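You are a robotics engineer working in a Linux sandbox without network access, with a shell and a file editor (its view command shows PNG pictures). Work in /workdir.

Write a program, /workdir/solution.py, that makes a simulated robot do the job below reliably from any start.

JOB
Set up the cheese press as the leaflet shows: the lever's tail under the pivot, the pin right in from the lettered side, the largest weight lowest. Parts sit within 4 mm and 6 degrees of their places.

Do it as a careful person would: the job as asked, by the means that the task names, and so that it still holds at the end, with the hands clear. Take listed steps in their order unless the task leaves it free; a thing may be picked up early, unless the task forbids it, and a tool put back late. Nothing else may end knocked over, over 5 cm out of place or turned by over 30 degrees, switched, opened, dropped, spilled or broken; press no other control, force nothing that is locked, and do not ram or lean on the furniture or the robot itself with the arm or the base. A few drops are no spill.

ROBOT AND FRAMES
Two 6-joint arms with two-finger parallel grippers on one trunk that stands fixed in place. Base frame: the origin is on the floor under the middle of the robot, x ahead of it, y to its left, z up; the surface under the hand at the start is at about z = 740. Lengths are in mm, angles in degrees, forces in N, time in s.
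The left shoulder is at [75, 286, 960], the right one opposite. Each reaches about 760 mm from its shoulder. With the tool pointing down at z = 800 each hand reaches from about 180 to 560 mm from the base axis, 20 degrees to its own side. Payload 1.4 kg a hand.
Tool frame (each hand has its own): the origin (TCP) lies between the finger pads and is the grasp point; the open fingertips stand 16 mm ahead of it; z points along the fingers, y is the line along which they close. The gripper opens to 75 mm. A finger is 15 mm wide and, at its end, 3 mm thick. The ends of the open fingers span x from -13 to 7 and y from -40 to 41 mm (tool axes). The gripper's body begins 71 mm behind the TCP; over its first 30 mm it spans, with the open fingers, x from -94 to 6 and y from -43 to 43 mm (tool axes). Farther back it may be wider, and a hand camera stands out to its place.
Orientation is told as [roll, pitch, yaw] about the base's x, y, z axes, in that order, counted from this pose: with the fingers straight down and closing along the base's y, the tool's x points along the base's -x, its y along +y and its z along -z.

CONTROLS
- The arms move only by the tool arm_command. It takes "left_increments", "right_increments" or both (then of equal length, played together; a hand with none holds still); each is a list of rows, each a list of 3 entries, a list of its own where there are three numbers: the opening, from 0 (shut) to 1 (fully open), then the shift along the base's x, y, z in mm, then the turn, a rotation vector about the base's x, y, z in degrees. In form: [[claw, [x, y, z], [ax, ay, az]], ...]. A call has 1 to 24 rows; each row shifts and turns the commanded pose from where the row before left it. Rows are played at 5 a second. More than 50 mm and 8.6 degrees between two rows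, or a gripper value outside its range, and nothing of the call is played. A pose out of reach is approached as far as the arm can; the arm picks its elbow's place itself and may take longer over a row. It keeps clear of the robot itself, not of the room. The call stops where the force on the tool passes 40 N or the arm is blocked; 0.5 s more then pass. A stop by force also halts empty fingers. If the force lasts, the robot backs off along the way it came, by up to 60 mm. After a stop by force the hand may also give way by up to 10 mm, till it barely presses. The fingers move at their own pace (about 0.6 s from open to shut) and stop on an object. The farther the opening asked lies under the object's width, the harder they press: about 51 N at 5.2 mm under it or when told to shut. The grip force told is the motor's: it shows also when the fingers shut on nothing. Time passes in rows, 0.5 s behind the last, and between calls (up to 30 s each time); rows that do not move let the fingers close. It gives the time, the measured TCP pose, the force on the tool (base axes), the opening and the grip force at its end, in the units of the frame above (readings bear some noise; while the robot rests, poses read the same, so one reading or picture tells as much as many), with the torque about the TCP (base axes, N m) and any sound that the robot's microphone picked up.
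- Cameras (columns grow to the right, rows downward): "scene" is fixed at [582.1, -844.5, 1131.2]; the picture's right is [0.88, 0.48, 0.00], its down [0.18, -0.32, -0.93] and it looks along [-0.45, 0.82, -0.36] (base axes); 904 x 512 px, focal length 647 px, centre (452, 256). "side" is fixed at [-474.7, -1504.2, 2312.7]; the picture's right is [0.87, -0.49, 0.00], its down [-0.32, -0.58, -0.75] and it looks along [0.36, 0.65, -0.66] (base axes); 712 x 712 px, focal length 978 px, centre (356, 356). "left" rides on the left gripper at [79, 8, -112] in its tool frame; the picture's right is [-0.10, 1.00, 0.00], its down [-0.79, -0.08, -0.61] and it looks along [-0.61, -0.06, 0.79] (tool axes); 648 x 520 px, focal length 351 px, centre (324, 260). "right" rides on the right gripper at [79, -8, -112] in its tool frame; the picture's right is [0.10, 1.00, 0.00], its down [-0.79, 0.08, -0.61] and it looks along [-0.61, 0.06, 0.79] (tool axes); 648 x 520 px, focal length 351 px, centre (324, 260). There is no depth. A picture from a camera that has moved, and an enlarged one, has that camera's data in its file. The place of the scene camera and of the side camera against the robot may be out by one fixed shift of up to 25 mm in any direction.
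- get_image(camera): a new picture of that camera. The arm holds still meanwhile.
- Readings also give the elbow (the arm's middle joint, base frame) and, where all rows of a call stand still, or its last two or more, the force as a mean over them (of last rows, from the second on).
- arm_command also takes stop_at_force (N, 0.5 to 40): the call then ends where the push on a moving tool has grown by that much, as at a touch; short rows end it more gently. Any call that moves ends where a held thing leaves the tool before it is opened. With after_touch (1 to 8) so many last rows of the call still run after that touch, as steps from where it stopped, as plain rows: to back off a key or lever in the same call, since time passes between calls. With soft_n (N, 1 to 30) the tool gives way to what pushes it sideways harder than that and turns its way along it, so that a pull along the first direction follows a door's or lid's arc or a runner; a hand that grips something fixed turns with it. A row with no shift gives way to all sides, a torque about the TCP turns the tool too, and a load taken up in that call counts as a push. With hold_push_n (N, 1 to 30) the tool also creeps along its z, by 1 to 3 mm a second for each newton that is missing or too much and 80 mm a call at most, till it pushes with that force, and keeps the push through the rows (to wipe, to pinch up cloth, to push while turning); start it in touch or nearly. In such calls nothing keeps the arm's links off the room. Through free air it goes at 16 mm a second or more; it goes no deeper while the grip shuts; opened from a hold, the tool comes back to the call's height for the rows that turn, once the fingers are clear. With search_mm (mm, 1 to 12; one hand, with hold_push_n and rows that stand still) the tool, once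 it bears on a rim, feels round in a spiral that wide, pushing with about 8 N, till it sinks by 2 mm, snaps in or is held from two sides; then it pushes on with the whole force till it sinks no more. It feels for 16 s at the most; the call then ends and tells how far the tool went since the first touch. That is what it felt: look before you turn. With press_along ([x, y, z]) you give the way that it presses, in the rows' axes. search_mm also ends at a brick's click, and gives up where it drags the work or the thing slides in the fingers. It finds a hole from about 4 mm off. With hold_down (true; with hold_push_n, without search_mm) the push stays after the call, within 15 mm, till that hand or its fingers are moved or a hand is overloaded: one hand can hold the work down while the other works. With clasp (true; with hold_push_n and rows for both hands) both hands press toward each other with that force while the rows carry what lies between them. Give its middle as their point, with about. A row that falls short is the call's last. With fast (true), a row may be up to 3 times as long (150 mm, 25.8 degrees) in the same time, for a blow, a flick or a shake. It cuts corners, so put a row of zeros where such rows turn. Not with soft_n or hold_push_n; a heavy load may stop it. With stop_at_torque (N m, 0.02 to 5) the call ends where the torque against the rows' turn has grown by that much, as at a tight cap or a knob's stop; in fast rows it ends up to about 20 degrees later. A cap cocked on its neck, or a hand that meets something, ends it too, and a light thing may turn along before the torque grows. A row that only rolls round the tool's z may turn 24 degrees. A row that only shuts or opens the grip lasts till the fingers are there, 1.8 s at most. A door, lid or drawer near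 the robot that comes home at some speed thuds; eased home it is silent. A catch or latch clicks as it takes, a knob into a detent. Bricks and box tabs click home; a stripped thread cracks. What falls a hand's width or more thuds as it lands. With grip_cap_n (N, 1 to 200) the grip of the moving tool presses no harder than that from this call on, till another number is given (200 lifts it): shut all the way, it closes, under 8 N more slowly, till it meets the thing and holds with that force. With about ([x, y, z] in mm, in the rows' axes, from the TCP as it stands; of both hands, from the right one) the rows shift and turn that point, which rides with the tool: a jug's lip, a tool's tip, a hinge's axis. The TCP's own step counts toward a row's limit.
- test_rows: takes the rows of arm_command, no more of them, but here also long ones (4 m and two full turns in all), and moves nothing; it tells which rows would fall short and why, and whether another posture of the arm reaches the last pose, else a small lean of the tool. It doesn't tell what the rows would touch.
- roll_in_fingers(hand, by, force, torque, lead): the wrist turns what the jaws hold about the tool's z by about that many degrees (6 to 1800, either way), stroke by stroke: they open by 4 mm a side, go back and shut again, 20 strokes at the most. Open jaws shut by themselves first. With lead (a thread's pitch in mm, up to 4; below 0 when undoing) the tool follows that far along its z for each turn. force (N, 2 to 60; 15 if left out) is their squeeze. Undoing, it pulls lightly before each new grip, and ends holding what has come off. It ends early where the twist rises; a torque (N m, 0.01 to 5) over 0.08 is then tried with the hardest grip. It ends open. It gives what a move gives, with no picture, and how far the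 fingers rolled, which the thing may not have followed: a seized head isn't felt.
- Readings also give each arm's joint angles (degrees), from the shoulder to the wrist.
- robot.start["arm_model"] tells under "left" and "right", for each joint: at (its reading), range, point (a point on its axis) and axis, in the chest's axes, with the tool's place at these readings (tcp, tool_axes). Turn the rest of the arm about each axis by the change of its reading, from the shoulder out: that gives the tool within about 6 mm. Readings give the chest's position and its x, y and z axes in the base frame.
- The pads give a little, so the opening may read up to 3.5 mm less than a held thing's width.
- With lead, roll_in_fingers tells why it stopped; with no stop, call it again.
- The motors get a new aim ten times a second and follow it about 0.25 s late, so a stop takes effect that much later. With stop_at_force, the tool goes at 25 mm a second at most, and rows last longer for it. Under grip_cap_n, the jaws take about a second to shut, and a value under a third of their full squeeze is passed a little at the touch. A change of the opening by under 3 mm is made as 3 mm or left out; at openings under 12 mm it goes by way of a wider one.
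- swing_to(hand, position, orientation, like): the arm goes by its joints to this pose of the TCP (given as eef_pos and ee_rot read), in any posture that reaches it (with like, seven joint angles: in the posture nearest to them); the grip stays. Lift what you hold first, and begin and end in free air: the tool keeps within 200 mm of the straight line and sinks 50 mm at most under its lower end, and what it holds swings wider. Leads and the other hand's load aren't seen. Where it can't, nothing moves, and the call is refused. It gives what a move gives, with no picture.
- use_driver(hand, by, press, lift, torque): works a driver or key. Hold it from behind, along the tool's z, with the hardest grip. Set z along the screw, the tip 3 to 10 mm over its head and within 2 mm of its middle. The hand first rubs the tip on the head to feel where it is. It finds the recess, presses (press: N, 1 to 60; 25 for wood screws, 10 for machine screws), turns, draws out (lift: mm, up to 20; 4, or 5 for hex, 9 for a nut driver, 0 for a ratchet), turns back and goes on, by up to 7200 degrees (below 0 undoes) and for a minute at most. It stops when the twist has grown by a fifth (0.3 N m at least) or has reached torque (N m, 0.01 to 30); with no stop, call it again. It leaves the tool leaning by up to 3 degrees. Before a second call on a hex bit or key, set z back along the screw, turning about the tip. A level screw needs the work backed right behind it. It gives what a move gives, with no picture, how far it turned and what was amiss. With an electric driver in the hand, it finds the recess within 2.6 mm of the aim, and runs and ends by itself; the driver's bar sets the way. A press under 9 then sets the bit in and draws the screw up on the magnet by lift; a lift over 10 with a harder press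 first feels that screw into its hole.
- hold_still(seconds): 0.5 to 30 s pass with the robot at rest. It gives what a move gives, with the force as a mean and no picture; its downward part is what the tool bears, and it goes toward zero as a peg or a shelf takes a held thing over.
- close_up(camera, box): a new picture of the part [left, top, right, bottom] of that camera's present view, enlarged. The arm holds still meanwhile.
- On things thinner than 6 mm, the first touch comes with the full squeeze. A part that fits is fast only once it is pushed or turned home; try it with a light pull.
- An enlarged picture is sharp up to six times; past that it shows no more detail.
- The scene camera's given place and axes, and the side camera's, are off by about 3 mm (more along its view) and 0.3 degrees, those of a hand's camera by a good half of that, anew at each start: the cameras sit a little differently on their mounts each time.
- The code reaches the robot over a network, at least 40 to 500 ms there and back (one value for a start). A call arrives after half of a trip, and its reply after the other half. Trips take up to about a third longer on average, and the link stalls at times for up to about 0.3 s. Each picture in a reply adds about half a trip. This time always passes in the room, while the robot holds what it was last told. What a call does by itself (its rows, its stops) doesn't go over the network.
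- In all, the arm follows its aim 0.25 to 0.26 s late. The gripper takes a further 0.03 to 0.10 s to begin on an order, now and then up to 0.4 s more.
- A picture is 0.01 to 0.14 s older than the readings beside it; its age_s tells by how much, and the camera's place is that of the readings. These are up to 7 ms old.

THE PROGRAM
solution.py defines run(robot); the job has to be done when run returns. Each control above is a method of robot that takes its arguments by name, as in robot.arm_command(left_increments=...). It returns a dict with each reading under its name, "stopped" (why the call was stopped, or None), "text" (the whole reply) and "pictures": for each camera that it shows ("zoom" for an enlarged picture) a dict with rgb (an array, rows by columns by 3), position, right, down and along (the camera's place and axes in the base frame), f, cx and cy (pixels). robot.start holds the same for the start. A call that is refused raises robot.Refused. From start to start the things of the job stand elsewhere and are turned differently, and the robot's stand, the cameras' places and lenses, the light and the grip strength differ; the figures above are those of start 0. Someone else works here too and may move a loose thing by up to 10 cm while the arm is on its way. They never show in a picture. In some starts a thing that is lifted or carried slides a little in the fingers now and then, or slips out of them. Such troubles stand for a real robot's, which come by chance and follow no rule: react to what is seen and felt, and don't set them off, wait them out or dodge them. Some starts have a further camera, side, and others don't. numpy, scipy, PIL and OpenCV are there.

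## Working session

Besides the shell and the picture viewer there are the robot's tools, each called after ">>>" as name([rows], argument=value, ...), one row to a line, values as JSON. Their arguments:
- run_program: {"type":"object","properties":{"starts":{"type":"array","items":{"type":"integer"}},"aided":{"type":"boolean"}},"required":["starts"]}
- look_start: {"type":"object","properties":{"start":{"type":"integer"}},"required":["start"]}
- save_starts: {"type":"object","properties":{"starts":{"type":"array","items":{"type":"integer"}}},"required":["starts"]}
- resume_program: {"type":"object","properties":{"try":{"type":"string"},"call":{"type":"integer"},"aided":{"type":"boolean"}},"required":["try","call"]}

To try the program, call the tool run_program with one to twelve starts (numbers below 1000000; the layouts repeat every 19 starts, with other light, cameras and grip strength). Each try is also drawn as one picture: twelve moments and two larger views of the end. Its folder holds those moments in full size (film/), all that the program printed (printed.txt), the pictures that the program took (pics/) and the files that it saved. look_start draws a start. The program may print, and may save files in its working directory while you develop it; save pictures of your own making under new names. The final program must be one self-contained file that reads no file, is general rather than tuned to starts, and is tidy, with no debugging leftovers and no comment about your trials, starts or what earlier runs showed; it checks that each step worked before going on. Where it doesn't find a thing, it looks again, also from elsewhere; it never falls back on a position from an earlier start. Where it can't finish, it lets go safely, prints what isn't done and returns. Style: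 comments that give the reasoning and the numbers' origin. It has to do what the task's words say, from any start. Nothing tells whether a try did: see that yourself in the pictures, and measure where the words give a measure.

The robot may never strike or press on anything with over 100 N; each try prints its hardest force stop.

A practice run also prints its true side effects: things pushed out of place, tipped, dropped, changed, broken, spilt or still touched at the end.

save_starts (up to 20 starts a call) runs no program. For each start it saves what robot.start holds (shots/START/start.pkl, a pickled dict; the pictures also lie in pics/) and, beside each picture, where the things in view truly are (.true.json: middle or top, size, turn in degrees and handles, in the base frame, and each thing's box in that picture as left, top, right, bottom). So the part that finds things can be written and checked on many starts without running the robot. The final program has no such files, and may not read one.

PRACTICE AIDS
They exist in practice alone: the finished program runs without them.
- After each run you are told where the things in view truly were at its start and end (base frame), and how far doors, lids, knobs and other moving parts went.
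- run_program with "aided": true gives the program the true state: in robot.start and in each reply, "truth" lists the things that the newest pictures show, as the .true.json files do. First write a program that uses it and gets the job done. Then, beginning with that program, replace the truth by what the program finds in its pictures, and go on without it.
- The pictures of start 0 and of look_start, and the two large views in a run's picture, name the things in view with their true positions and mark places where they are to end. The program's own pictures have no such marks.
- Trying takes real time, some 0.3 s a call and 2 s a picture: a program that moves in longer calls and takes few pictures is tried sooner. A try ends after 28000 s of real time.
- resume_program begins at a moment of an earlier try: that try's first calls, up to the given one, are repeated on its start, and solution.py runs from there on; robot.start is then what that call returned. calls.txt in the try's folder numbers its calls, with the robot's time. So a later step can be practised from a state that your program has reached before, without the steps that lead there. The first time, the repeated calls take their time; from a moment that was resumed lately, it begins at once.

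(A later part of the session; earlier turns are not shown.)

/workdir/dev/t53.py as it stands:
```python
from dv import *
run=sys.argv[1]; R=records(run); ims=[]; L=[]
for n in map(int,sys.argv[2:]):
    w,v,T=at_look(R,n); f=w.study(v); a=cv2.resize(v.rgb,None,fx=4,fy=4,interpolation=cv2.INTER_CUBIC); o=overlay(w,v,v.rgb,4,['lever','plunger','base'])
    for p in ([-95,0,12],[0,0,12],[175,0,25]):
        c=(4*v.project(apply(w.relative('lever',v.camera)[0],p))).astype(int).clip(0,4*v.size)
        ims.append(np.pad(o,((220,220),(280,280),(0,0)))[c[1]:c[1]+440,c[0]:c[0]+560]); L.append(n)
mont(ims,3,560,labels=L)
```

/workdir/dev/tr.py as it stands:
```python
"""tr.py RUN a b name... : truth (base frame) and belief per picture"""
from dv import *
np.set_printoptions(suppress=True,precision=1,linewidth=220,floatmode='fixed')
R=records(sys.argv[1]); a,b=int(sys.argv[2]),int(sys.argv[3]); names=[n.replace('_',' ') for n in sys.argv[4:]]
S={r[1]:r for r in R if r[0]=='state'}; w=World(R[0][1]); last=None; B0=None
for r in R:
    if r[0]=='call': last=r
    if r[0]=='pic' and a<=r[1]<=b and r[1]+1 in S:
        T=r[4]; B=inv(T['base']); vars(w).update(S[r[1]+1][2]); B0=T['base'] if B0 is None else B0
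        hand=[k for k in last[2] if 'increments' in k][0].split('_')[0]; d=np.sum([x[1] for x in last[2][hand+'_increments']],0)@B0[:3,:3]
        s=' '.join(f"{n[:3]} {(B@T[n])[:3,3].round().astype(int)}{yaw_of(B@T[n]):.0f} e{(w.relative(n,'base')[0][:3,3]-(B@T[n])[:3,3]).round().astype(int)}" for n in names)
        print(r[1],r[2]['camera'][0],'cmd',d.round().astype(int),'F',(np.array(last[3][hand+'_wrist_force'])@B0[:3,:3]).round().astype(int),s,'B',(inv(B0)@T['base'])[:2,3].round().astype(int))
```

View /workdir/start0/pics/000_scene.png

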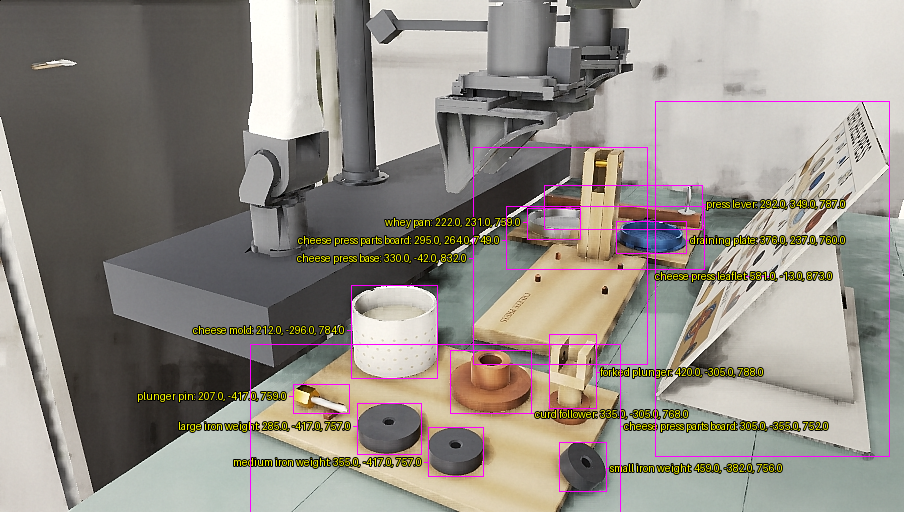

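```bash
cd /workdir/dev; export OMP_NUM_THREADS=1; python3 t53.py 017_start5 121 184 && echo ok; grep -n "HOME\|LEFT\|== \|FAIL\|PLAN" ../runs/017_start5/log.txt | cut -c1-200 | sed -n 1,140p
```

```text
ok
16: 218  55.8 c24 == take pan
17: 218  55.8 c24 PLAN pan left cost 0.4 home pad [ 0.  60.6 15.5] lean 22
23: 265 104.3 c33 == bring pan
24: 265 104.3 c33 PLAN pan left cost 0.0 home pad [-0.5 60.1 14.8] lean 22
39: 310 130.8 c49    LEFT pan true [ 0.  -0.9 22. ] est-true [ 0.9  1.  -0.2]
41: 315 134.8 c51    HOME pan true [ 0.  -0.9 22. ] est-true [ 1.1  1.3 -0.2] turn [ 0.2  0.4 -0. ]
42: 315 134.8 c51 == take plate
43: 315 134.8 c51 PLAN plate left cost 1.0 home pad [-0.  49.5 19.5] lean 30
49: 339 153.9 c60 == bring plate
50: 339 153.9 c60 PLAN plate left cost 0.0 home pad [ 0.4 48.8 19.4] lean 30
65: 386 181.4 c76    LEFT plate true [-1.  -0.9 26. ] est-true [ 1.4  0.8 -0.4]
67: 392 185.4 c78    HOME plate true [-1.  -0.9 26. ] est-true [ 1.2  1.  -0.6] turn [ -0.3   0.  -15.1]
68: 392 185.4 c78 == take mold
69: 393 185.4 c78 PLAN mold right cost 0.0 home pad [ 0.  44.9 58.8] lean -0
75: 428 213.7 c88 FAIL in back_off the right arm stopped short (stopped in row 14 (right hand): the held thing left the tool; the commanded pose is now the measured one)
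76: 431 217.7 c89 == locate mold
79: 435 217.7 c90 == take mold
80: 436 217.7 c90 PLAN mold right cost 0.0 home pad [ 0.  44.9 58.8] lean -0
86: 464 238.3 c99 == bring mold
87: 464 238.3 c99 PLAN mold right cost 0.0 home pad [ 4.1 43.7 58.7] lean -1
104: 522 267.3 c117    LEFT mold true [ 0.  -0.9 31. ] est-true [0.3 0.9 0.3]
106: 529 271.3 c119    HOME mold true [ 1.   0.1 31. ] est-true [-0.9  0.4  0.2] turn [  0.7   0.3 135. ]
107: 529 271.3 c119 == take follower
108: 529 271.3 c119 PLAN follower right cost 0.0 home pad [ 0.   0.  24.8] lean -0
114: 561 292.2 c128 == bring follower
115: 561 292.2 c128 PLAN follower right cost 0.0 home pad [ 0.2 -0.  25.6] lean -0
138: 641 330.6 c152    LEFT follower true [-0.   1.1 76. ] est-true [-0.1 -0.5 -0.1]
140: 646 334.7 c154    HOME follower true [-0.   1.1 76. ] est-true [0.5 0.3 0.1] turn [  0.5   0.1 119.5]
141: 646 334.7 c154 == take plunger
142: 646 334.7 c154 PLAN plunger right cost 1.0 home pad [ 0.  0. 49.] lean 22
149: 678 358.6 c165 == bring plunger
150: 678 358.6 c165 PLAN plunger right cost 0.0 home pad [ 0.1 -0.3 49.8] lean 23
179: 802 411.6 c196    LEFT plunger true [ 0.9  3.1 88. ] est-true [-0.   0.8  3.6]
181: 807 415.6 c198    HOME plunger true [ 0.9  3.1 88. ] est-true [ 0.3 -1.   2.1] turn [0.5 0.2 0.1]
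182: 807 415.6 c198 == take lever
183: 808 415.6 c198 PLAN lever left cost 1.6 home pad [40.   0.  19.5] lean 30
189: 845 444.4 c209 == bring lever
190: 845 444.4 c209 PLAN lever left cost 0.1 home pad [40.6 -0.2 19.8] lean 30
268:1136 548.7 c272    LEFT lever true [ 31.    0.3 100. ] est-true [-30.5   0.2  34.1]
273:1149 552.7 c275 FAIL in back_off the lever is not where it was left
274:1153 559.6 c276 == locate lever
281:1235 596.3 c282 == take lever
282:1235 596.3 c282 PLAN lever right cost 1.6 home pad [40.   0.  19.5] lean 30
285:1267 630.3 c287 FAIL in take the lever is not where it was
286:1272 635.8 c288 == locate lever
301:1403 712.3 c310 == take lever
302:1405 712.3 c310 PLAN lever left cost 14.5 down [367.6 315.1 750. ] pad [170.    0.   51.9] lean 55
305:1436 748.3 c313 FAIL in take the lever is not where it was
306:1441 753.5 c314 == locate lever
311:1484 777.2 c319 == take lever
312:1484 777.2 c319 PLAN lever left cost 3.1 home pad [70.   0.  19.5] lean 30
320:1533 830.2 c334 FAIL in take the fingers missed the lever
325:1541 834.2 c337 FAIL in back_off the lever is not where it was left
326:1545 841.0 c338 == locate lever
333:1622 884.7 c345 == take lever
334:1623 884.7 c345 PLAN lever left cost 13.4 down [394.8 225.3 740. ] pad [40.  0. 20.] lean 48
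340:1672 924.6 c355 == bring lever
341:1673 924.6 c355 PLAN lever left cost 8.2 down [394.8 225.3 740. ] pad [41.5 -0.4 19.3] lean 48
348:1701 942.9 c363    LEFT lever true [  5.3 186.8   0. ] est-true [-5.2 -0.3  0.7]
350:1706 946.8 c365 == take lever
351:1706 946.8 c365 PLAN lever left cost 3.8 home pad [40.   0.  19.5] lean 30
357:1728 965.0 c374 == bring lever
358:1728 965.0 c374 PLAN lever left cost 0.2 home pad [39.  -0.1 19.7] lean 29
398:1845 1029.5 c414    LEFT lever true [  2.  -1. 137.] est-true [-2.3  1.7  2. ]
400:1849 1033.6 c416    HOME lever true [  2.  -1. 137.] est-true [-2.1  1.3  1.6] turn [0.5 0.5 0.1]
401:1849 1033.6 c416 == take pin
402:1849 1033.6 c416 PLAN pin right cost 0.5 home pad [-9.  0.  3.] lean 22
408:1881 1061.6 c427 == bring pin
409:1881 1061.6 c427 PLAN pin right cost 0.4 home pad [-10.4  -0.    3.9] lean 22
592:2633 1365.0 c616 FAIL in bring the pin does not go in
602:2678 1385.4 c627 == bring pin
603:2678 1385.4 c627 PLAN pin right cost 0.0 home pad [-12.6   0.    5.3] lean 23
638:2837 1444.5 c664    LEFT pin true [  0.1 -16.1 149. ] est-true [ 0.3  4.5 -1.3]
641:2844 1448.5 c666 == take pin
642:2844 1448.5 c666 PLAN pin right cost 1.0 home pad [-9.   0.   3.8] lean 37
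657:2920 1490.5 c686 == bring pin
658:2920 1490.5 c686 PLAN pin right cost 0.0 home pad [-12.1  -0.2   5.1] lean 32
687:3038 1541.3 c717    LEFT pin true [ -0.9 -15.1 149. ] est-true [ 2.7  4.9 -0.4]
690:3045 1545.4 c719 == take pin
691:3045 1545.4 c719 PLAN pin right cost 2.1 home pad [-9.  0.  4.] lean 43
705:3111 1585.3 c738 == bring pin
706:3111 1585.3 c738 PLAN pin right cost 0.0 home pad [-9.7 -0.2  4.5] lean 39
851:3642 1822.7 c889 FAIL in bring the pin does not go in
861:3682 1842.8 c900 == bring pin
862:3682 1842.8 c900 PLAN pin right cost 0.0 home pad [-18.2  -0.5   9. ] lean 35
1007:4190 2076.2 c1051 FAIL in bring the pin does not go in
1017:4228 2096.1 c1062 == bring pin
1018:4228 2096.1 c1062 PLAN pin right cost 0.0 home pad [-17.7  -0.7   8.6] lean 35
1167:4731 2319.5 c1205    LEFT pin true [  2.9 -16.2 149. ] est-true [ 0.9 10.2  0.5]
1170:4736 2323.5 c1207 == take pin
1171:4737 2323.5 c1207 PLAN pin left cost 1.3 home pad [-12.    0.    2.2] lean 12
1187:4830 2386.9 c1232 == bring pin
1188:4830 2386.9 c1232 PLAN pin left cost 1.5 home pad [-12.8   0.1   1.9] lean 9
1211:4905 2425.4 c1256    LEFT pin true [  3.6 -13.2 150. ] est-true [1.1 1.8 0.1]
1213:4910 2429.5 c1258    HOME pin true [  3.6 -13.2 150. ] est-true [ 1.1  1.3 -0. ] turn [ -9.1 -13.   95.3]
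1214:4910 2429.5 c1258 == take large weight
1215:4910 2429.5 c1258 PLAN large weight right cost 2.3 home pad [-0.   0.  12.5] lean 48
1221:4950 2460.4 c1270 == bring large weight
1222:4950 2460.4 c1270 PLAN large weight right cost 0.9 home pad [-0.8  0.1 11.4] lean 48
1247:5046 2505.4 c1297    LEFT large weight true [173.3  13.9 161. ] est-true [1.1 0.9 1.8]
1249:5051 2509.4 c1299    HOME large weight true [173.3  13.9 161. ] est-true [1.2 1.4 0.4] turn [  -1.3    0.3 -147. ]
1250:5051 2509.4 c1299 == take medium weight
1251:5051 2509.4 c1299 PLAN medium weight right cost 2.9 home pad [ 0.   0.  12.5] lean 48
1257:5081 2535.5 c1310 == bring medium weight
1258:5081 2535.5 c1310 PLAN medium weight right cost 1.0 home pad [-0.5  0.2 11.3] lean 48
1287:5178 2585.1 c1342    LEFT medium weight true [173.3  14.9 174. ] est-true [1.7 2.1 5.9]
1289:5182 2589.2 c1344    HOME medium weight true [173.3  14.9 174. ] est-true [0.6 0.4 1.9] turn [-0.   1.4 33.2]
1290:5182 2589.2 c1344 == take small weight
1291:5187 2589.2 c1344 FAIL in choose no hand can reach the small weight and bring it on
1292:5187 2589.2 c1344 FAIL in take no hand can reach the small weight and bring it on
1297:5195 2597.3 c1347 == take small weight
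1298:5202 2597.3 c1347 PLAN small weight right cost 7.3 home pad [ 0.   0.  12.5] lean 48
1301:5214 2612.8 c1350 FAIL in take the small weight is not where it was
1302:5217 2617.9 c1351 == locate small weight
1307:5227 2624.4 c1354 == take small weight
1308:5227 2624.4 c1354 PLAN small weight right cost 3.0 home pad [-0.   0.  12.5] lean 48
1315:5259 2650.8 c1366 == bring small weight
1316:5259 2650.8 c1366 PLAN small weight right cost 1.1 home pad [-0.4 -0.3 13.8] lean 48
1460:5879 2864.3 c1515 FAIL in bring the small weight does not go in
1462:5895 2869.3 c1517 == bring small weight
1463:5895 2869.3 c1517 PLAN small weight right cost 0.0 home pad [ 0.9  0.  15.2] lean 57
1596:6456 3058.4 c1655 FAIL in bring the small weight does not go in
1598:6467 3063.4 c1657 == bring small weight
1599:6467 3063.4 c1657 PLAN small weight right cost 0.0 home pad [ 2.  -0.  15.4] lean 57
1746:7041 3272.4 c1809 FAIL in bring the small weight does not go in
1748:7052 3277.4 c1811 == bring small weight
1749:7053 3277.4 c1811 PLAN small weight right cost 9.4 down [531.1  17.9 762. ] pad [ 1.9 -0.  15.5] lean 57
1756:7081 3301.6 c1820    LEFT small weight true [136.6 -26.5  22. ] est-true [0.9 3.7 3.7]
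1758:7086 3305.6 c1822 == take small weight
1759:7086 3305.6 c1822 PLAN small weight right cost 4.4 home pad [ 0.   0.  12.4] lean 55
1765:7114 3326.0 c1831 == bring small weight
1766:7114 3326.0 c1831 PLAN small weight right cost 0.0 home pad [ 0.4  0.3 11.2] lean 55
1787:7171 3364.7 c1854    LEFT small weight true [175.3  17.8 188. ] est-true [-0.4  2.2  1.5]
1789:7175 3368.7 c1856    HOME small weight true [175.3  17.8 188. ] est-true [0.  1.8 0.6] turn [ 0.2  1.4 34.6]
```

View /workdir/m.png

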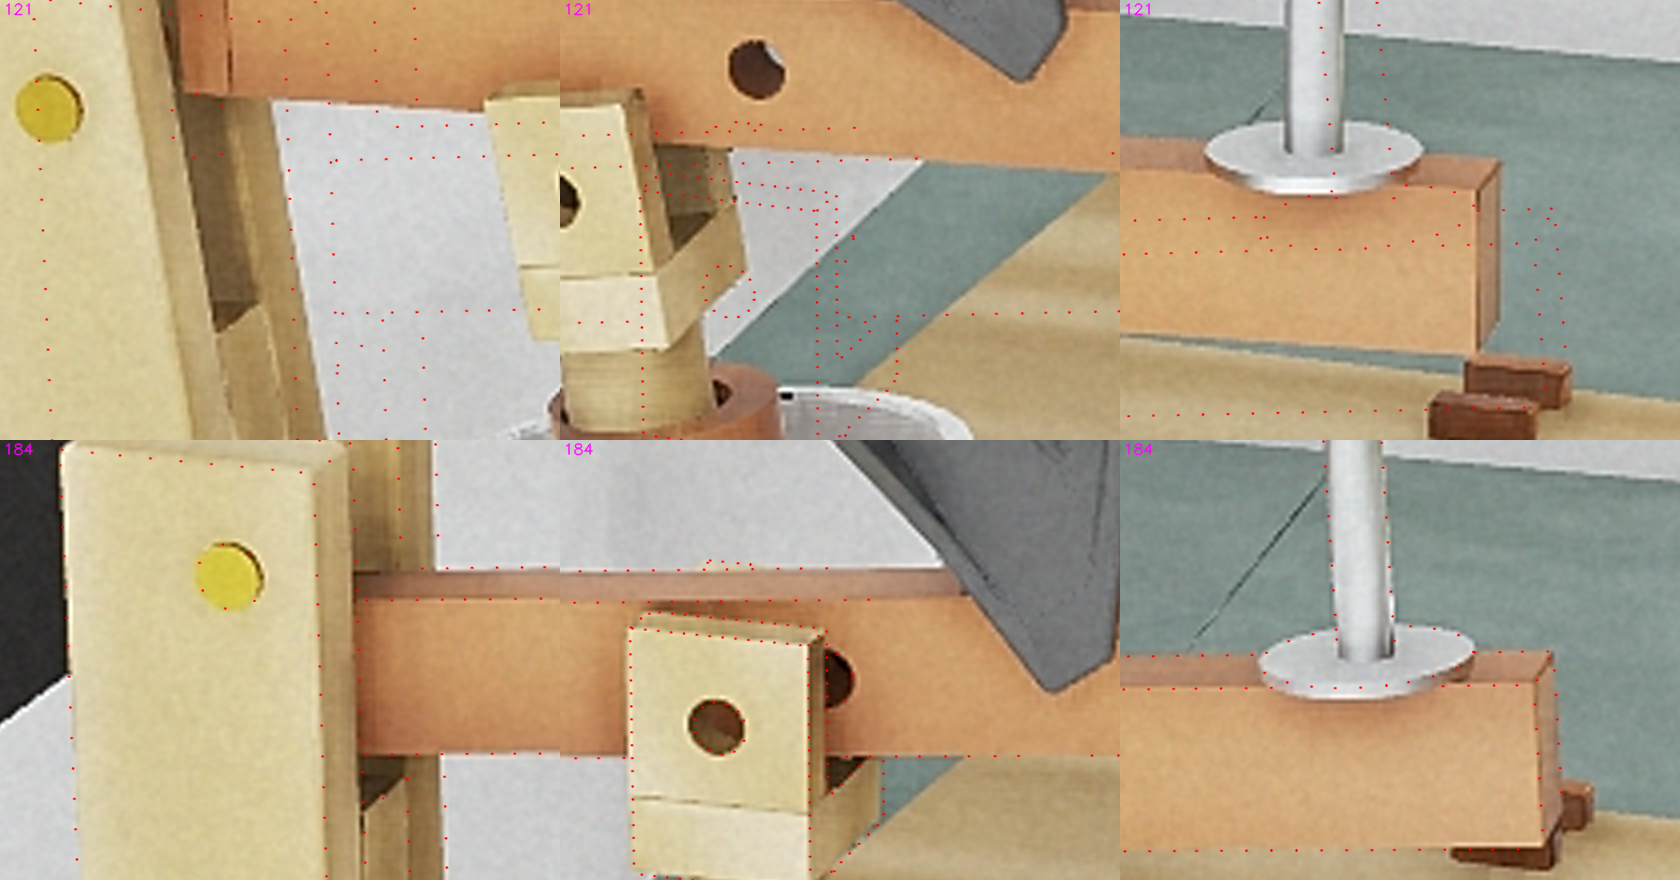

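```bash
cd /workdir; sed -n 140,273p runs/017_start5/log.txt | cut -c1-215
```

```text
 646 334.7 c154    HOME follower true [-0.   1.1 76. ] est-true [0.5 0.3 0.1] turn [  0.5   0.1 119.5]
 646 334.7 c154 == take plunger
 646 334.7 c154 PLAN plunger right cost 1.0 home pad [ 0.  0. 49.] lean 22
 652 341.6 c156 look#71 r plung:0.63 rightB:0.87 leafl:0.88 base:0.63 small:0.34!
 657 345.7 c158 look#72 r plung:0.65 rightB:0.88 leafl:0.89 base:0.57 small:0.36! mediu:0.71
 660 349.2 c160 look#73 r plung:0.72 rightB:0.90 base:0.55 small:0.40! leafl:0.86 mediu:0.78
 664 351.7 c162 look#74 r plung:0.72 rightB:0.90 base:0.55 small:0.39! leafl:0.86 mediu:0.82
 668 354.5 c163  grip 0 -> 27.2
 678 358.6 c165 look#75 r plung:0.72 rightB:0.88 base:0.61 leafl:0.92 small:0.32!
 678 358.6 c165 == bring plunger
 678 358.6 c165 PLAN plunger right cost 0.0 home pad [ 0.1 -0.3 49.8] lean 23
 689 364.6 c167 look#76 r mold:0.73 plung:0.55 follo:0.71 base:0.65 plate:0.68 pan:0.82 leafl:0.89 leftB:0.64 lever:0.69 rightB:0.90
 698 369.5 c169 look#77 r base:0.65 mold:0.64 plung:0.65 follo:0.68 leafl:0.86 leftB:0.58 pan:0.83 plate:0.60 lever:0.63
 705 372.8 c171 look#78 r base:0.65 mold:0.68 plung:0.63 follo:0.68 plate:0.66 leafl:0.86 pan:0.85 leftB:0.59 lever:0.63
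 705 372.8 c171    step f was [-0.8  0.4 -9.1] miss [ 3.2  3.2 -0.1  0.1 -0.5  0.1] ex -0.0 lead [ 2.5  2.3 -0. ] true [ -3.   -0.9 121. ] est-true [ 0.9 -1.1  2.8] F [5.2, 5.0, 0.1]
 711 375.9 c173 look#79 r base:0.65 mold:0.69 plung:0.63 follo:0.69 leafl:0.87 pan:0.84 plate:0.66 leftB:0.61 lever:0.69
 711 375.9 c173    step f was [ 3.1  3.  -5.1] miss [ 1.6  0.7 -3.6 -0.1 -0.3  0.1] ex 1.1 lead [ 1.1  0.4 -2.8] true [ -1.    1.1 120. ] est-true [ 0.5 -0.8  2.3] F [-4.8, -5.5, -1.9]
 716 378.7 c175 look#80 r base:0.66 mold:0.68 plung:0.65 follo:0.70 leafl:0.87 plate:0.64 pan:0.82 leftB:0.61 lever:0.72
 716 378.7 c175    step f was [ 1.5  0.6 -3.6] miss [ 0.2 -0.7 -2.5 -0.4 -0.1  0.1] ex -0.0 lead [ 0.8 -0.1 -5. ] true [ -0.1   3.1 119. ] est-true [ 0.8 -1.5  2.2] F [-0.2, -1.1, 2.4]
 722 381.5 c177 look#81 r base:0.67 mold:0.69 plung:0.63 follo:0.69 plate:0.67 pan:0.84 leafl:0.87 leftB:0.60 lever:0.68
 722 381.5 c177    step f was [ 0.2 -0.8 -2.5] miss [ 0.9  0.6  2.4 -0.3 -0.3 -0.1] ex -0.9 lead [ 0.8  1.2 -2.8] true [ -1.    2.1 113. ] est-true [ 1.1 -1.8  3.3] F [2.6, 2.1, 1.4]
 725 381.5 c178 glance#82 base:0.68 mold:0.77 leftB:0.61 plung:0.81 follo:0.76 lever:0.80 true [ -1.    2.1 113. ] est-true [ 1.1 -1.8  3.2]
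 731 385.3 c180 look#83 r base:0.63 mold:0.69 plung:0.63 follo:0.66 leafl:0.86 plate:0.67 pan:0.83 leftB:0.57 lever:0.67
 731 385.3 c180    step f was [ 1.1  0.4 -1. ] miss [ 0.3 -1.4 -1.4 -0.4 -0.  -0.4] ex 0.7 lead [ 0.9 -1.8 -1.3] true [ -0.1   3.1 114. ] est-true [ 0.9 -0.9  2.6] F [-2.3, -3.0, 0.1]
 738 388.2 c182 look#84 r base:0.66 mold:0.69 plung:0.63 follo:0.70 plate:0.66 pan:0.83 leafl:0.87 leftB:0.58 lever:0.71
 738 388.2 c182    step f was [-0.  -1.4 -1.4] miss [ 0.6 -0.1  1.7 -0.2 -0.2 -0.4] ex -0.2 lead [ 1.1 -1.4  0.2] true [ -1.    2.1 111. ] est-true [ 1.3 -1.1  2.5] F [2.4, 1.5, 0.6]
 746 391.3 c184 look#85 r base:0.65 mold:0.71 plung:0.62 follo:0.70 plate:0.66 pan:0.86 leafl:0.87 leftB:0.61 lever:0.63
 746 391.3 c184    step T was [ 0.1 -1.  -6.8] miss [-0.5 -0.9 -1.4 -0.3 -0.1 -0.5] ex -1.0 lead [-0.7 -0.4 -1.1] true [ -0.    2.1 106. ] est-true [ 1.  -1.3  2.1] F [-0.3, 0.0, 2.1]
 755 394.5 c186 look#86 r base:0.64 mold:0.71 plung:0.63 follo:0.66 pan:0.82 plate:0.66 leafl:0.86 leftB:0.61 lever:0.70
 755 394.5 c186    step T was [-0.5 -0.9 -7.8] miss [ 0.3 -0.2  1.7 -0.2 -0.2 -0.5] ex -1.9 lead [ 0.2 -1.   0.3] true [-1.   1.1 96. ] est-true [ 1.1 -0.9  2.7] F [1.3, 1.1, 0.7]
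 763 397.4 c188 look#87 r base:0.64 mold:0.71 plung:0.65 plate:0.67 follo:0.66 pan:0.85 leafl:0.86 leftB:0.61 lever:0.68
 763 397.4 c188    step T was [ 0.3 -0.2 -4.7] miss [-0.2 -0.6 -1.6 -0.2 -0.  -0.5] ex -0.8 lead [ 0.2 -1.3 -1.1] true [-1.   2.1 93. ] est-true [ 1.6 -1.5  2.7] F [-1.8, -2.5, 0.6]
 772 400.7 c190 look#88 r base:0.64 mold:0.71 plung:0.61 plate:0.67 pan:0.85 follo:0.66 leafl:0.87 leftB:0.58 lever:0.69
 772 400.7 c190    step T was [-0.1 -0.6 -8. ] miss [ 0.2 -0.8 -2.6 -0.4  0.1 -0.5] ex 0.2 lead [-0.1 -0.9 -3.6] true [-1.   2.1 88. ] est-true [ 1.2 -1.3  2.4] F [1.0, -0.3, 5.8]
 780 403.4 c192 look#89 r base:0.64 mold:0.72 plung:0.64 plate:0.63 pan:0.86 follo:0.67 leafl:0.86 leftB:0.60 lever:0.70
 780 403.4 c192    step T was [ 0.2 -0.8 -2.7] miss [-0.3 -1.7 -2.5 -0.7  0.2 -0.2] ex 0.2 lead [-0.7 -1.6 -5.3] true [-0.1  3.1 88. ] est-true [ 0.7 -1.4  2.2] F [-4.9, -5.6, 6.2]
 789 406.3 c194 look#90 r base:0.63 mold:0.72 plung:0.65 pan:0.85 plate:0.62 follo:0.66 leafl:0.87 leftB:0.62 lever:0.68
 789 406.3 c194    step T was [-0.3 -1.7 -2.5] miss [-0.5 -2.4 -2.5 -1.   0.3 -0.1] ex 0.9 lead [-0.7 -3.  -7.4] true [-0.1  3.1 88. ] est-true [ 0.9 -0.7  2.2] F [1.7, 0.6, 13.0]
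 802 411.6 c196  grip 40 -> 40.0
 802 411.6 c196    LEFT plunger true [ 0.9  3.1 88. ] est-true [-0.   0.8  3.6]
 807 415.6 c198 look#91 r base:0.66 plung:0.69 mold:0.69 follo:0.66 leafl:0.88 leftB:0.62 pan:0.83 plate:0.59 lever:0.68
 807 415.6 c198    HOME plunger true [ 0.9  3.1 88. ] est-true [ 0.3 -1.   2.1] turn [0.5 0.2 0.1]
 807 415.6 c198 == take lever
 808 415.6 c198 PLAN lever left cost 1.6 home pad [40.   0.  19.5] lean 30
 823 430.4 c202 look#92 l lever:0.70 leftB:0.94 leafl:0.76
 828 433.9 c204 look#93 l lever:0.76 leftB:0.94 leafl:0.77
 832 437.3 c206 look#94 l lever:0.78 leftB:0.94 leafl:0.74
 835 440.4 c207  grip 0 -> 15.3
 845 444.4 c209 look#95 l leftB:0.94 lever:0.85 leafl:0.78
 845 444.4 c209 == bring lever
 845 444.4 c209 PLAN lever left cost 0.1 home pad [40.6 -0.2 19.8] lean 30
 859 452.6 c212 look#96 l leafl:0.90 lever:0.79 base:0.93 leftB:0.81 rightB:0.89
 866 456.2 c214 look#97 l leafl:0.88 lever:0.78 rightB:0.90 base:0.94 leftB:0.74 small:0.44! plung:0.76
 873 459.3 c216 look#98 l leafl:0.88 lever:0.81 rightB:0.90 base:0.94 leftB:0.71 small:0.36! plung:0.65
 873 459.3 c216    step f was [ 1.7  1.5 -9.3] miss [ 3.  -1.2  2.3 -0.4 -1.8 -0.1] ex -0.7 lead [ 2.5 -0.9  3.1] true [ 32.9   3.7 170. ] est-true [1.  1.1 2.3] F [3.4, -2.4, 0.2]
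 881 462.4 c218 look#99 l leafl:0.89 lever:0.79 rightB:0.89 base:0.94 plung:0.88 leftB:0.69 small:0.35!
 881 462.4 c218    step f was [ 3.2 -1.1 -2.8] miss [ 0.9 -1.   1.4 -0.3 -0.6 -0.3] ex -0.9 lead [ 0.6 -0.9  1.3] true [ 34.9   3.7 168. ] est-true [1.4 1.  0.8] F [6.7, -4.2, -0.4]
 884 462.4 c219 glance#100 base:0.73 lever:0.75 leftB:0.62 plung:0.74 mold:0.78 leafl:0.84 follo:0.70 pan:0.89 plate:0.61 true [ 34.9   3.7 168. ] est-true [-0.2  0.8  1.1]
 890 466.3 c221 look#101 l leafl:0.89 lever:0.82 rightB:0.90 base:0.94 plung:0.90 leftB:0.67 small:0.35!
 890 466.3 c221    step f was [ 2.1 -0.8 -2.1] miss [ 0.3  0.5  0.   0.1 -0.1 -0.5] ex -0.4 lead [ 0.2  0.5 -0.3] true [ 35.9   2.8 167. ] est-true [0.6 0.5 0.1] F [6.4, -3.6, 1.1]
 897 469.4 c223 look#102 l leafl:0.89 lever:0.84 rightB:0.89 base:0.94 plung:0.89 leftB:0.63 small:0.33!
 897 469.4 c223    step T was [ 0.6  0.6 -8.5] miss [-1.1  1.6 -4.3  0.4 -0.4 -0. ] ex 1.9 lead [-1.7  0.6 -3.2] true [ 37.    1.8 163. ] est-true [ 1.2  0.5 -0.2] F [1.2, -1.1, 3.0]
 906 472.3 c225 look#103 l leafl:0.88 lever:0.81 rightB:0.90 base:0.94 plung:0.90 small:0.35! leftB:0.00!
 906 472.3 c225    step T was [-0.   1.2 -4.4] miss [-1.   2.  -4.1  0.6 -0.9 -0.3] ex 1.7 lead [-2.4  2.2 -5. ] true [ 39.    0.8 162. ] est-true [0.2 0.7 0.2] F [1.9, -1.4, 4.6]
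 914 475.3 c227 look#104 l leafl:0.90 lever:0.77 rightB:0.89 base:0.94 plung:0.78 small:0.35!
 914 475.3 c227    step T was [-0.2  1.3 -4.2] miss [-1.5  2.2 -3.3  0.9 -1.2 -0.3] ex 0.9 lead [-3.2  4.3 -6.1] true [ 40.    0.7 160. ] est-true [ 0.5 -0.2  1.1] F [4.6, -3.5, 5.8]
 923 478.1 c229 look#105 l leafl:0.89 lever:0.61 plung:0.92 rightB:0.88 base:0.92 small:0.00!
 923 478.1 c229    step T was [-0.9  1.2 -3.3] miss [-2.5  1.2 -0.5  0.6 -1.  -0.4] ex -1.2 lead [-5.1  4.5 -6.3] true [ 41.    0.7 159. ] est-true [ 1.  -0.3 -0.6] F [3.7, -2.2, 4.7]
 933 481.0 c231 look#106 l leafl:0.87 plung:0.65 lever:0.52 rightB:0.87 base:0.79
 933 481.0 c231    step T was [-1.9  0.8 -5.6] miss [-3.   1.4  0.4  0.9  0.2 -0.8] ex -1.0 lead [-7.2  4.5 -6.4] true [ 43.   -0.1 154. ] est-true [ 0.1  0.1 -0.8] F [3.4, -1.9, 4.6]
 942 483.9 c233 look#107 l leafl:0.85 plung:0.60 lever:0.51 rightB:0.79 base:0.84
 942 483.9 c233    step T was [-2.9  1.3 -4.7] miss [-3.4  1.6 -0.4  0.7  0.9 -0.3] ex -0.6 lead [-9.5  5.9 -7.6] true [ 43.   -1.3 149. ] est-true [0.6 0.6 0.3] F [2.2, -0.4, 3.5]
 953 488.1 c235 look#108 l leafl:0.77 plung:0.10! lever:0.46! rightB:0.16! base:0.80
 953 488.1 c235    wide lever (3, 5) True
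 953 488.1 c235    step f was [ -6.2   0.7 -10.5] miss [ -5.3   0.3 -12.4  -0.5 -11.5   0.4] ex 9.2 lead [-11.8   7.1  -8.6] true [ 39.   -1.2 151. ] est-true [  1.8   1.8 -10.7] F [5.0, -3.2, 5.1]
 969 494.2 c237 look#109 l leafl:0.77 plung:0.52 lever:0.57 rightB:0.03! base:0.86
 969 494.2 c237    step f was [ -5.3   0.3 -12.4] miss [ 1.1 -1.6 -3.  -1.1 -1.1 -0.7] ex -0.2 lead [-10.5   3.6  -8.6] true [ 27.    2.7 165. ] est-true [ 10.6   1.7 -17.2] F [8.8, -1.9, 3.6]
 973 494.2 c238 glance#110 base:0.69 lever:0.24! leftB:0.61 mold:0.78 plung:0.78 leafl:0.86 pan:0.87 plate:0.74 follo:0.70 true [ 27.    2.7 165. ] est-true [ 10.1   1.7 -17.5]
 982 498.2 c240 look#111 l leafl:0.67 lever:0.55 plung:0.42! rightB:0.03!
 982 498.2 c240    step f was [-6.4 -1.1 -1.7] miss [-7.9 -0.5 -1.7 -0.5  1.8 -0. ] ex 6.3 lead [-6.  -0.1 -6.9] true [ 25.9   4.7 173. ] est-true [ 12.7   0.1 -20.4] F [10.3, 0.7, 7.0]
 990 501.3 c242 look#112 l leafl:0.66 plung:0.36! lever:0.61 rightB:0.03!
 990 501.3 c242    step f was [-7.9 -0.4 -1.7] miss [-7.5 -0.6 -2.3 -0.3  1.7  0.1] ex 5.9 lead [-11.9   0.3 -12.1] true [ 25.9   4.7 173. ] est-true [ 12.3  -0.1 -20. ] F [9.6, 2.1, 7.2]
1000 504.5 c244 look#113 l leafl:0.66 lever:0.60 plung:0.41! rightB:0.00!
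1000 504.5 c244    step f was [-7.5 -0.5 -2.3] miss [-5.1 -1.3 -2.4 -0.1  1.6  0.3] ex 3.5 lead [-15.6  -0.1 -16.5] true [ 24.9   4.7 171. ] est-true [ 10.8   0.3 -18.5] F [10.3, 1.7, 12.1]
1011 507.3 c246 look#114 l leafl:0.68 plung:0.40! lever:0.53 rightB:0.00! base:0.75!
1011 507.3 c246    step f was [-5.  -1.3 -2.4] miss [-0.5 -1.4 -2.  -0.6  0.3  0.3] ex 0.4 lead [-15.8  -0.  -17.4] true [ 23.9   3.7 164. ] est-true [  7.3   1.2 -14.6] F [7.6, 5.0, 12.8]
1019 510.0 c248 look#115 l leafl:0.68 plung:0.46! lever:0.56 rightB:0.00! base:0.75!
1019 510.0 c248    step f was [-0.5 -1.4 -2. ] miss [-0.6 -0.2 -0.9 -0.3  0.5 -0.4] ex -0.7 lead [-16.   -0.5 -18.8] true [ 23.9   3.7 165. ] est-true [  7.5   1.3 -16.3] F [9.0, 4.4, 16.1]
1028 513.3 c250 look#116 l leafl:0.61 lever:0.52 plung:0.40! rightB:0.00!
1028 513.3 c250    step T was [-9.1 -0.2 -0.9] miss [-4.4 -1.3 -2.7 -0.3  0.9 -0.1] ex 2.0 lead [-3.2 -0.2 -3.1] true [ 21.   3. 164.] est-true [  5.6   2.3 -13.2] F [11.4, 5.4, 19.9]
1035 516.2 c252 look#117 l leafl:0.58 lever:0.52 plung:0.34! rightB:0.00!
1035 516.2 c252    step T was [-4.4 -1.3 -2.7] miss [-3.5 -2.5 -2.6 -0.2  0.9  0.2] ex 1.1 lead [-4.  -1.7 -5. ] true [ 21.   3. 164.] est-true [  4.7   2.8 -13.5] F [10.7, 7.7, 24.3]
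1044 519.0 c254 look#118 l leafl:0.58 plung:0.39! lever:0.52 rightB:-0.00!
1044 519.0 c254    step T was [-3.4 -2.5 -2.6] miss [-3.4 -2.5 -3.  -0.7  0.7  0.6] ex 1.0 lead [-5.5 -2.3 -7.2] true [ 20.   1. 164.] est-true [  5.5   4.4 -13.5] F [12.8, 8.6, 26.3]
1053 522.1 c256 look#119 l leafl:0.72 lever:0.48! base:0.57 plung:0.11! rightB:-0.01!
1053 522.1 c256    wide lever (3, 5) False
1053 522.1 c256    wide lever (8, 12) False
1053 522.1 c256    step T was [-9.8 -2.5 -3. ] miss [ 0.8 -1.7  1.2 -0.5  0.6  1.7] ex -0.6 lead [-4.6 -0.4 -6.8] true [ 18.   -1.7 153. ] est-true [-2.6  4.1 -7.9] F [11.3, 5.6, 27.8]
1065 525.5 c258 look#120 l base:0.55 leafl:0.89 plung:0.00! lever:0.42!
1065 525.5 c258    wide lever (3, 5) False
1065 525.5 c258    wide lever (8, 12) False
1065 525.5 c258    step T was [-5.7 -1.7  1.2] miss [-2.9 -2.3  2.3 -0.5  1.1  0.7] ex 0.5 lead [-6.8 -1.7 -7.9] true [ 17.   -0.6 151. ] est-true [-4.3  5.1 -6.5] F [11.7, 5.9, 27.1]
1070 525.5 c259 glance#121 base:0.15! lever:0.23! leftB:0.66 plung:0.07! mold:0.01! plate:0.06! pan:0.07! leafl:0.87 follo:0.14! true [ 17.   -0.6 151. ] est-true [-4.3  5.1 -6.5]
1083 531.1 c261 look#122 l base:0.46! leafl:0.93 lever:0.42! plung:0.06!
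1083 531.1 c261    wide lever (3, 5) False
1083 531.1 c261    wide lever (8, 12) False
1083 531.1 c261    step f was [-11.   -1.2  -3.4] miss [ 5.4 -0.5  5.6 -0.1 -1.6 -0.4] ex 4.6 lead [-2.2 -2.2 -1.6] true [ 12.   -0.3 125. ] est-true [-16.8   3.5   9.9] F [9.5, 4.6, 26.1]
1094 534.1 c263 look#123 l base:0.45! leafl:0.93 lever:0.00! plung:0.08!
1094 534.1 c263    wide lever (3, 5) False
1094 534.1 c263    wide lever (8, 12) False
1094 534.1 c263    step f was [ 5.4 -0.5  5.6] miss [ 5.  -0.1  6.4  0.3 -1.7 -0.4] ex 4.2 lead [ 2.2 -2.6  0.2] true [ 12.   -0.3 125. ] est-true [-16.4   3.1   9.1] F [9.2, 3.6, 27.6]
1103 537.3 c265 look#124 l base:0.44! leafl:0.92 lever:0.00!
1103 537.3 c265    wide lever (3, 5) False
1104 537.3 c265    wide lever (8, 12) False
1104 537.3 c265    step f was [ 5.  -0.1  6.4] miss [ 4.7  0.2  7.2  0.4 -1.6 -0.3] ex 3.9 lead [ 5.8 -2.7  2. ] true [ 12.   -1.3 125. ] est-true [-15.9   3.8   8.3] F [8.6, 4.8, 28.3]
1112 540.2 c267 look#125 l base:0.45! leafl:0.91 lever:0.00!
1112 540.2 c267    wide lever (3, 5) False
1112 540.2 c267    wide lever (8, 12) False
1112 540.2 c267    step f was [4.7 0.2 7.2] miss [ 2.1  1.4  6.4  0.7 -0.7  0.4] ex 1.3 lead [ 7.4 -1.7  2.2] true [ 12.   -1.5 129. ] est-true [-13.2   2.7   5.2] F [9.0, 4.2, 30.7]
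1122 543.1 c269 look#126 l base:0.50 leafl:0.92 lever:0.00!
1122 543.1 c269    wide lever (3, 5) False
1122 543.1 c269    wide lever (8, 12) False
1122 543.1 c269    step f was [2.2 1.4 6.4] miss [ 1.4  2.5  6.8  0.6 -0.2  0.3] ex 0.6 lead [ 8.1 -0.6  2.1] true [ 13.   -2.5 130. ] est-true [-13.3   2.7   3.8] F [8.4, 5.0, 33.0]
1129 545.8 c271 look#127 l base:0.49! leafl:0.92 lever:0.00!
1130 545.8 c271    wide lever (3, 5) False
1130 545.8 c271    wide lever (8, 12) False
1130 545.8 c271    step T was [1.2 2.5 3.8] miss [0.3 2.1 3.6 0.8 0.6 0.4] ex -0.9 lead [ 0.2  1.4 -0.1] true [ 13.   -2.5 131. ] est-true [-12.4   3.    3.1] F [4.8, 3.4, 29.2]
1136 548.7 c272  grip 28 -> 28.2
1136 548.7 c272    LEFT lever true [ 31.    0.3 100. ] est-true [-30.5   0.2  34.1]
1145 552.7 c274 look#128 l base:0.58 leafl:0.63 plung:0.63 lever:0.09! leftB:0.67 rightB:0.77! small:0.35!
1145 552.7 c274    wide lever () False
1148 552.7 c275 glance#129 base:0.64! leftB:0.58 lever:0.09! pan:0.79 plung:0.62 mold:0.74 plate:0.77 leafl:0.87 follo:0.68 true [51. -0. 90.] est-true [-50.6   0.5  44. ]
1149 552.7 c275    wide lever () False
1149 552.7 c275 FAIL in back_off the lever is not where it was left
```

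```bash
cd /workdir/dev; export OMP_NUM_THREADS=1; grep -n "look#" ../runs/017_start5/log.txt | awk -F: '$1>409' | head -1 | cut -c1-80; python3 tr.py 017_start5 197 250 pin plunger lever | cut -c1-190
```

```text
410:1889 1066.9 c429 look#193 r base:0.66 rightB:0.87 pan:0.75 leafl:0.64 mediu:
197 s cmd [0 5 0] F [-3 -3  0] pin [ -4 -68 152]91 e[-1  8 -2] plu [-4  0 88]-0 e[0 0 0] lev [  2  -1 138]-0 e[-1  1  1] B [0 0]
198 r cmd [0 3 0] F [0 0 0] pin [ -5 -64 152]91 e[ 1 13 -2] plu [-4  0 88]-0 e[0 0 0] lev [  2  -1 138]-0 e[-1  1  1] B [0 0]
199 r cmd [1 8 0] F [-6 -5 -2] pin [ -4 -55 152]91 e[-1  9 -2] plu [-4  0 88]-0 e[0 0 0] lev [  2   0 138]-0 e[-1  0  1] B [0 0]
200 r cmd [0 6 0] F [-5 -4 -2] pin [ -3 -50 152]91 e[-1  9 -2] plu [-4  1 88]-0 e[ 0 -1  0] lev [  1   1 138]-0 e[ 0 -1  0] B [0 0]
201 r cmd [1 9 1] F [-4 -6 -1] pin [ -3 -45 152]92 e[-1  4 -3] plu [-3  3 88]2 e[-1 -2  0] lev [  1   5 138]3 e[ 0 -5  0] B [0 0]
202 r cmd [1 3 1] F [ 1 -3  1] pin [ -3 -45 152]92 e[-1  5 -2] plu [-4  4 88]3 e[ 0 -3  0] lev [  1   6 138]3 e[ 0 -6  0] B [0 0]
203 r cmd [1 3 2] F [-4 -6 -2] pin [ -3 -44 152]92 e[ 0  5 -1] plu [-4  4 88]3 e[ 0 -2  0] lev [  1   6 138]4 e[ 0 -5  0] B [0 0]
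204 r cmd [2 3 2] F [-4 -6 -1] pin [ -2 -43 154]93 e[ 0  4 -2] plu [-4  6 88]4 e[ 1 -3  0] lev [  1   8 138]4 e[ 0 -7  0] B [0 0]
205 r cmd [1 3 1] F [-6 -7 -2] pin [ -2 -43 154]94 e[ 1 -7 -2] plu [-4  6 88]5 e[ 1 -3  0] lev [  1   7 138]5 e[ 0 -7  0] B [0 0]
206 r cmd [  2 -14   3] F [ 5  6 -4] pin [ -1 -52 152]94 e[ 0 -6  2] plu [-3  2 88]1 e[0 0 0] lev [  2   2 138]1 e[-1 -1  0] B [0 0]
207 r cmd [  1 -10   2] F [5 5 0] pin [ -1 -61 156]94 e[ 0 -3 -3] plu [-3  2 88]1 e[ 0 -1  0] lev [  2   2 138]1 e[-1 -1  1] B [0 0]
208 r cmd [ 1 -6 -1] F [-2  0 -4] pin [ -1 -68 156]94 e[-1  1 -4] plu [-3  2 88]1 e[ 0 -1  0] lev [  2   2 138]1 e[-1 -1  1] B [0 0]
209 r cmd [ 0  0 -1] F [5 4 0] pin [ -2 -71 154]94 e[ 2  6 -2] plu [-3  2 88]1 e[ 0 -1  0] lev [  2   2 138]1 e[-1 -1  1] B [0 0]
210 r cmd [1 4 0] F [ 2  1 -1] pin [  0 -69 154]94 e[-1  4 -3] plu [-3  2 88]1 e[-1 -2  0] lev [  2   2 138]1 e[-1 -1  1] B [0 0]
211 s cmd [1 4 0] F [ 2  1 -1] pin [  0 -69 154]94 e[-1  9 -3] plu [-3  2 88]1 e[ 0 -1  0] lev [  2   2 138]1 e[-1 -1  1] B [0 0]
212 r cmd [-1  5  0] F [-1  0 -2] pin [  1 -66 154]93 e[-1  8 -2] plu [-3  2 88]1 e[-1 -1  0] lev [  2   2 138]1 e[-1 -1  1] B [0 0]
213 r cmd [-1  2 -1] F [3 2 0] pin [  0 -63 156]92 e[-2  5 -5] plu [-3  2 88]1 e[-1 -1  0] lev [  2   2 138]1 e[-1 -1  1] B [0 0]
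214 r cmd [-1  0 -1] F [6 3 0] pin [ -1 -63 154]92 e[ 0  4 -3] plu [-3  2 88]1 e[-1 -1  0] lev [  2   2 138]1 e[-1  0  1] B [0 0]
215 r cmd [0 0 1] F [ 3  2 -1] pin [ -1 -63 154]92 e[ 1 13  1] plu [-3  2 88]1 e[-1 -1  0] lev [  2   2 138]1 e[-1  0  1] B [0 0]
216 r cmd [0 8 1] F [-4 -4 -1] pin [  1 -55 158]92 e[-3 11 -7] plu [-3  3 88]2 e[-1 -2  0] lev [  2   4 138]2 e[-1 -2  0] B [0 0]
217 r cmd [-2  7 -3] F [-5 -6 -4] pin [ -2 -49 154]92 e[-1 12 -4] plu [-3  6 88]4 e[-1 -4  0] lev [  1   8 138]4 e[ 0 -5  0] B [0 0]
218 r cmd [ 0 10  0] F [-5 -7 -2] pin [ -2 -43 154]93 e[-1  5 -3] plu [-3  6 88]4 e[ 0 -3  0] lev [  1   8 138]4 e[ 0 -5  0] B [0 0]
219 r cmd [1 3 1] F [-6 -7 -3] pin [ -2 -43 154]93 e[-1  5 -3] plu [-3  6 88]4 e[ 0 -3  0] lev [  1   7 138]5 e[ 0 -5  0] B [0 0]
220 r cmd [2 3 1] F [-6 -8 -2] pin [ -2 -43 154]94 e[ 0  5 -3] plu [-3  6 88]4 e[ 0 -3  0] lev [  1   7 138]5 e[ 0 -5  0] B [0 0]
221 r cmd [2 3 1] F [ 3 -2  1] pin [ -1 -43 154]95 e[-1  5 -2] plu [-3  6 88]5 e[ 0 -2  0] lev [  1   7 138]5 e[ 0 -5  0] B [0 0]
222 r cmd [1 3 1] F [-6 -9 -2] pin [  0 -43 154]96 e[ 0 -6 -2] plu [-3  6 88]5 e[ 0 -2  0] lev [  1   8 138]5 e[ 0 -6  0] B [0 0]
223 r cmd [  2 -15   2] F [ 6  5 -3] pin [ -1 -51 154]95 e[ 1 -4  1] plu [-3  2 90]-0 e[ 0  0 -1] lev [  1   2 140]1 e[ 0  0 -2] B [0 0]
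224 r cmd [  2 -10   2] F [ 2  1 -3] pin [  0 -58 158]95 e[ 3 -4 -3] plu [-3  2 88]-0 e[0 0 0] lev [  2   2 138]-0 e[-1  0  1] B [0 0]
225 r cmd [ 1 -8 -1] F [4 3 0] pin [  3 -66 158]96 e[-6  1 -5] plu [-3  2 88]-0 e[0 0 0] lev [  2   2 138]-0 e[-1  0  1] B [0 0]
226 r cmd [-3  0 -2] F [ 2  2 -1] pin [ -1 -70 154]96 e[ 0  7 -2] plu [-3  2 88]-0 e[-1 -1  0] lev [  2   2 138]-0 e[-1  0  1] B [0 0]
227 r cmd [0 3 0] F [5 3 0] pin [  1 -68 154]94 e[-1  5 -3] plu [-3  2 88]-0 e[-1 -1  0] lev [  2   2 138]-0 e[-1 -1  1] B [0 0]
228 s cmd [0 3 0] F [5 3 0] pin [  0 -68 154]94 e[ 0  9 -3] plu [-3  2 88]-0 e[0 0 0] lev [  2   2 138]-0 e[-1 -1  1] B [0 0]
229 r cmd [-2  5 -1] F [5 3 0] pin [  0 -65 154]92 e[-3  7 -3] plu [-3  2 88]-0 e[-1  0  0] lev [  2   2 138]-0 e[-1 -1  1] B [0 0]
230 r cmd [-2  1  0] F [ 1  0 -1] pin [ -1 -63 154]92 e[ 0 13 -1] plu [-3  2 88]-0 e[-1  0  0] lev [  2   2 138]-0 e[-1 -1  1] B [0 0]
231 r cmd [0 8 0] F [-4 -5 -2] pin [  0 -56 158]92 e[-3 12 -7] plu [-3  3 88]1 e[-1 -1  0] lev [  2   3 138]1 e[-1 -2  0] B [0 0]
232 r cmd [-1  8 -3] F [-4 -5 -2] pin [ -3 -50 154]92 e[ 1  9 -3] plu [-3  6 88]3 e[-1 -4  0] lev [  2   6 138]3 e[-1 -5  0] B [0 0]
233 r cmd [1 3 1] F [-5 -5 -3] pin [ -1 -46 154]93 e[-2  8 -3] plu [-3  6 88]4 e[-1 -3  0] lev [  2   7 138]4 e[-1 -5  0] B [0 0]
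234 r cmd [0 8 1] F [-5 -6 -4] pin [ -2 -43 154]93 e[-1  5 -2] plu [-3  6 88]4 e[-1 -3  0] lev [  1   7 138]5 e[ 0 -5  0] B [0 0]
235 r cmd [0 3 1] F [-5 -7 -3] pin [ -2 -43 154]93 e[-1  5 -3] plu [-3  6 88]5 e[-1 -2  0] lev [  1   8 138]5 e[ 0 -6  0] B [0 0]
236 r cmd [0 3 1] F [ 0 -6  0] pin [ -2 -43 154]94 e[-1  6 -3] plu [-3  6 88]5 e[ 0 -2  0] lev [  1   8 138]5 e[ 0 -6  0] B [0 0]
237 r cmd [1 3 0] F [-4 -9 -1] pin [ -1 -43 154]94 e[-1  5 -2] plu [-3  6 88]5 e[ 0 -2  0] lev [  1   8 138]5 e[ 0 -6  0] B [0 0]
238 r cmd [2 3 0] F [-3 -6 -1] pin [  0 -42 154]96 e[-1 -7 -2] plu [-3  6 88]5 e[ 0 -2  0] lev [  1   8 138]5 e[ 0 -6  0] B [0 0]
239 r cmd [  2 -14   2] F [ 6  4 -2] pin [ -1 -51 154]96 e[ 3 -4  2] plu [-3  2 90]-0 e[ 0  0 -1] lev [  1   2 140]1 e[ 0  0 -2] B [0 0]
240 r cmd [ 3 -9  2] F [-2 -1 -3] pin [  1 -57 158]96 e[ 0 -6 -4] plu [-3  3 88]1 e[ 0 -1  0] lev [  2   2 138]1 e[-1  0  1] B [0 0]
241 r cmd [ 1 -8 -3] F [-1 -1 -2] pin [  1 -66 156]96 e[-2  0 -5] plu [-3  3 88]1 e[ 0 -2  0] lev [  2   2 138]1 e[-1 -1  1] B [0 0]
242 r cmd [-1  0 -1] F [4 4 1] pin [ -1 -68 154]96 e[ 1  5 -1] plu [-3  3 88]1 e[ 0 -2  0] lev [  2   2 138]1 e[-1 -1  1] B [0 0]
243 r cmd [0 3 1] F [ 4  2 -1] pin [  1 -67 154]94 e[ 0  4 -3] plu [-3  3 88]1 e[ 0 -2  0] lev [  2   2 138]1 e[-1 -1  1] B [0 0]
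244 s cmd [0 3 1] F [ 4  2 -1] pin [  1 -67 154]94 e[ 0  6 -3] plu [-3  3 88]1 e[ 0 -1  0] lev [  2   2 138]1 e[-1 -1  1] B [0 0]
245 r cmd [-1  4  0] F [5 4 0] pin [  2 -66 154]93 e[-1  7 -2] plu [-3  3 88]1 e[-1 -1  0] lev [  2   2 138]1 e[-1 -1  1] B [0 0]
246 r cmd [-2  3  0] F [-1 -2 -3] pin [  2 -64 154]93 e[-2  7 -1] plu [-3  3 88]1 e[-1 -1  0] lev [  2   2 138]1 e[-1 -1  1] B [0 0]
247 r cmd [-1  1  0] F [2 0 0] pin [  1 -61 156]93 e[-2  3 -5] plu [-3  3 88]1 e[-1 -1  0] lev [  2   2 138]1 e[-1 -1  1] B [0 0]
248 r cmd [-1  0 -1] F [1 0 0] pin [  0 -62 154]93 e[-1 11 -1] plu [-3  3 88]1 e[-1 -1  0] lev [  2   2 138]1 e[-1 -1  1] B [0 0]
249 r cmd [0 8 0] F [-5 -4 -1] pin [ -1 -56 156]92 e[-1 12 -6] plu [-3  3 88]1 e[-1 -1  0] lev [  2   3 138]1 e[-1 -1  1] B [0 0]
250 r cmd [-1  9 -2] F [-5 -5 -2] pin [ -1 -49 154]92 e[-1  8 -3] plu [-3  6 88]4 e[-1 -4  0] lev [  2   7 138]4 e[-1 -5  0] B [0 0]
```

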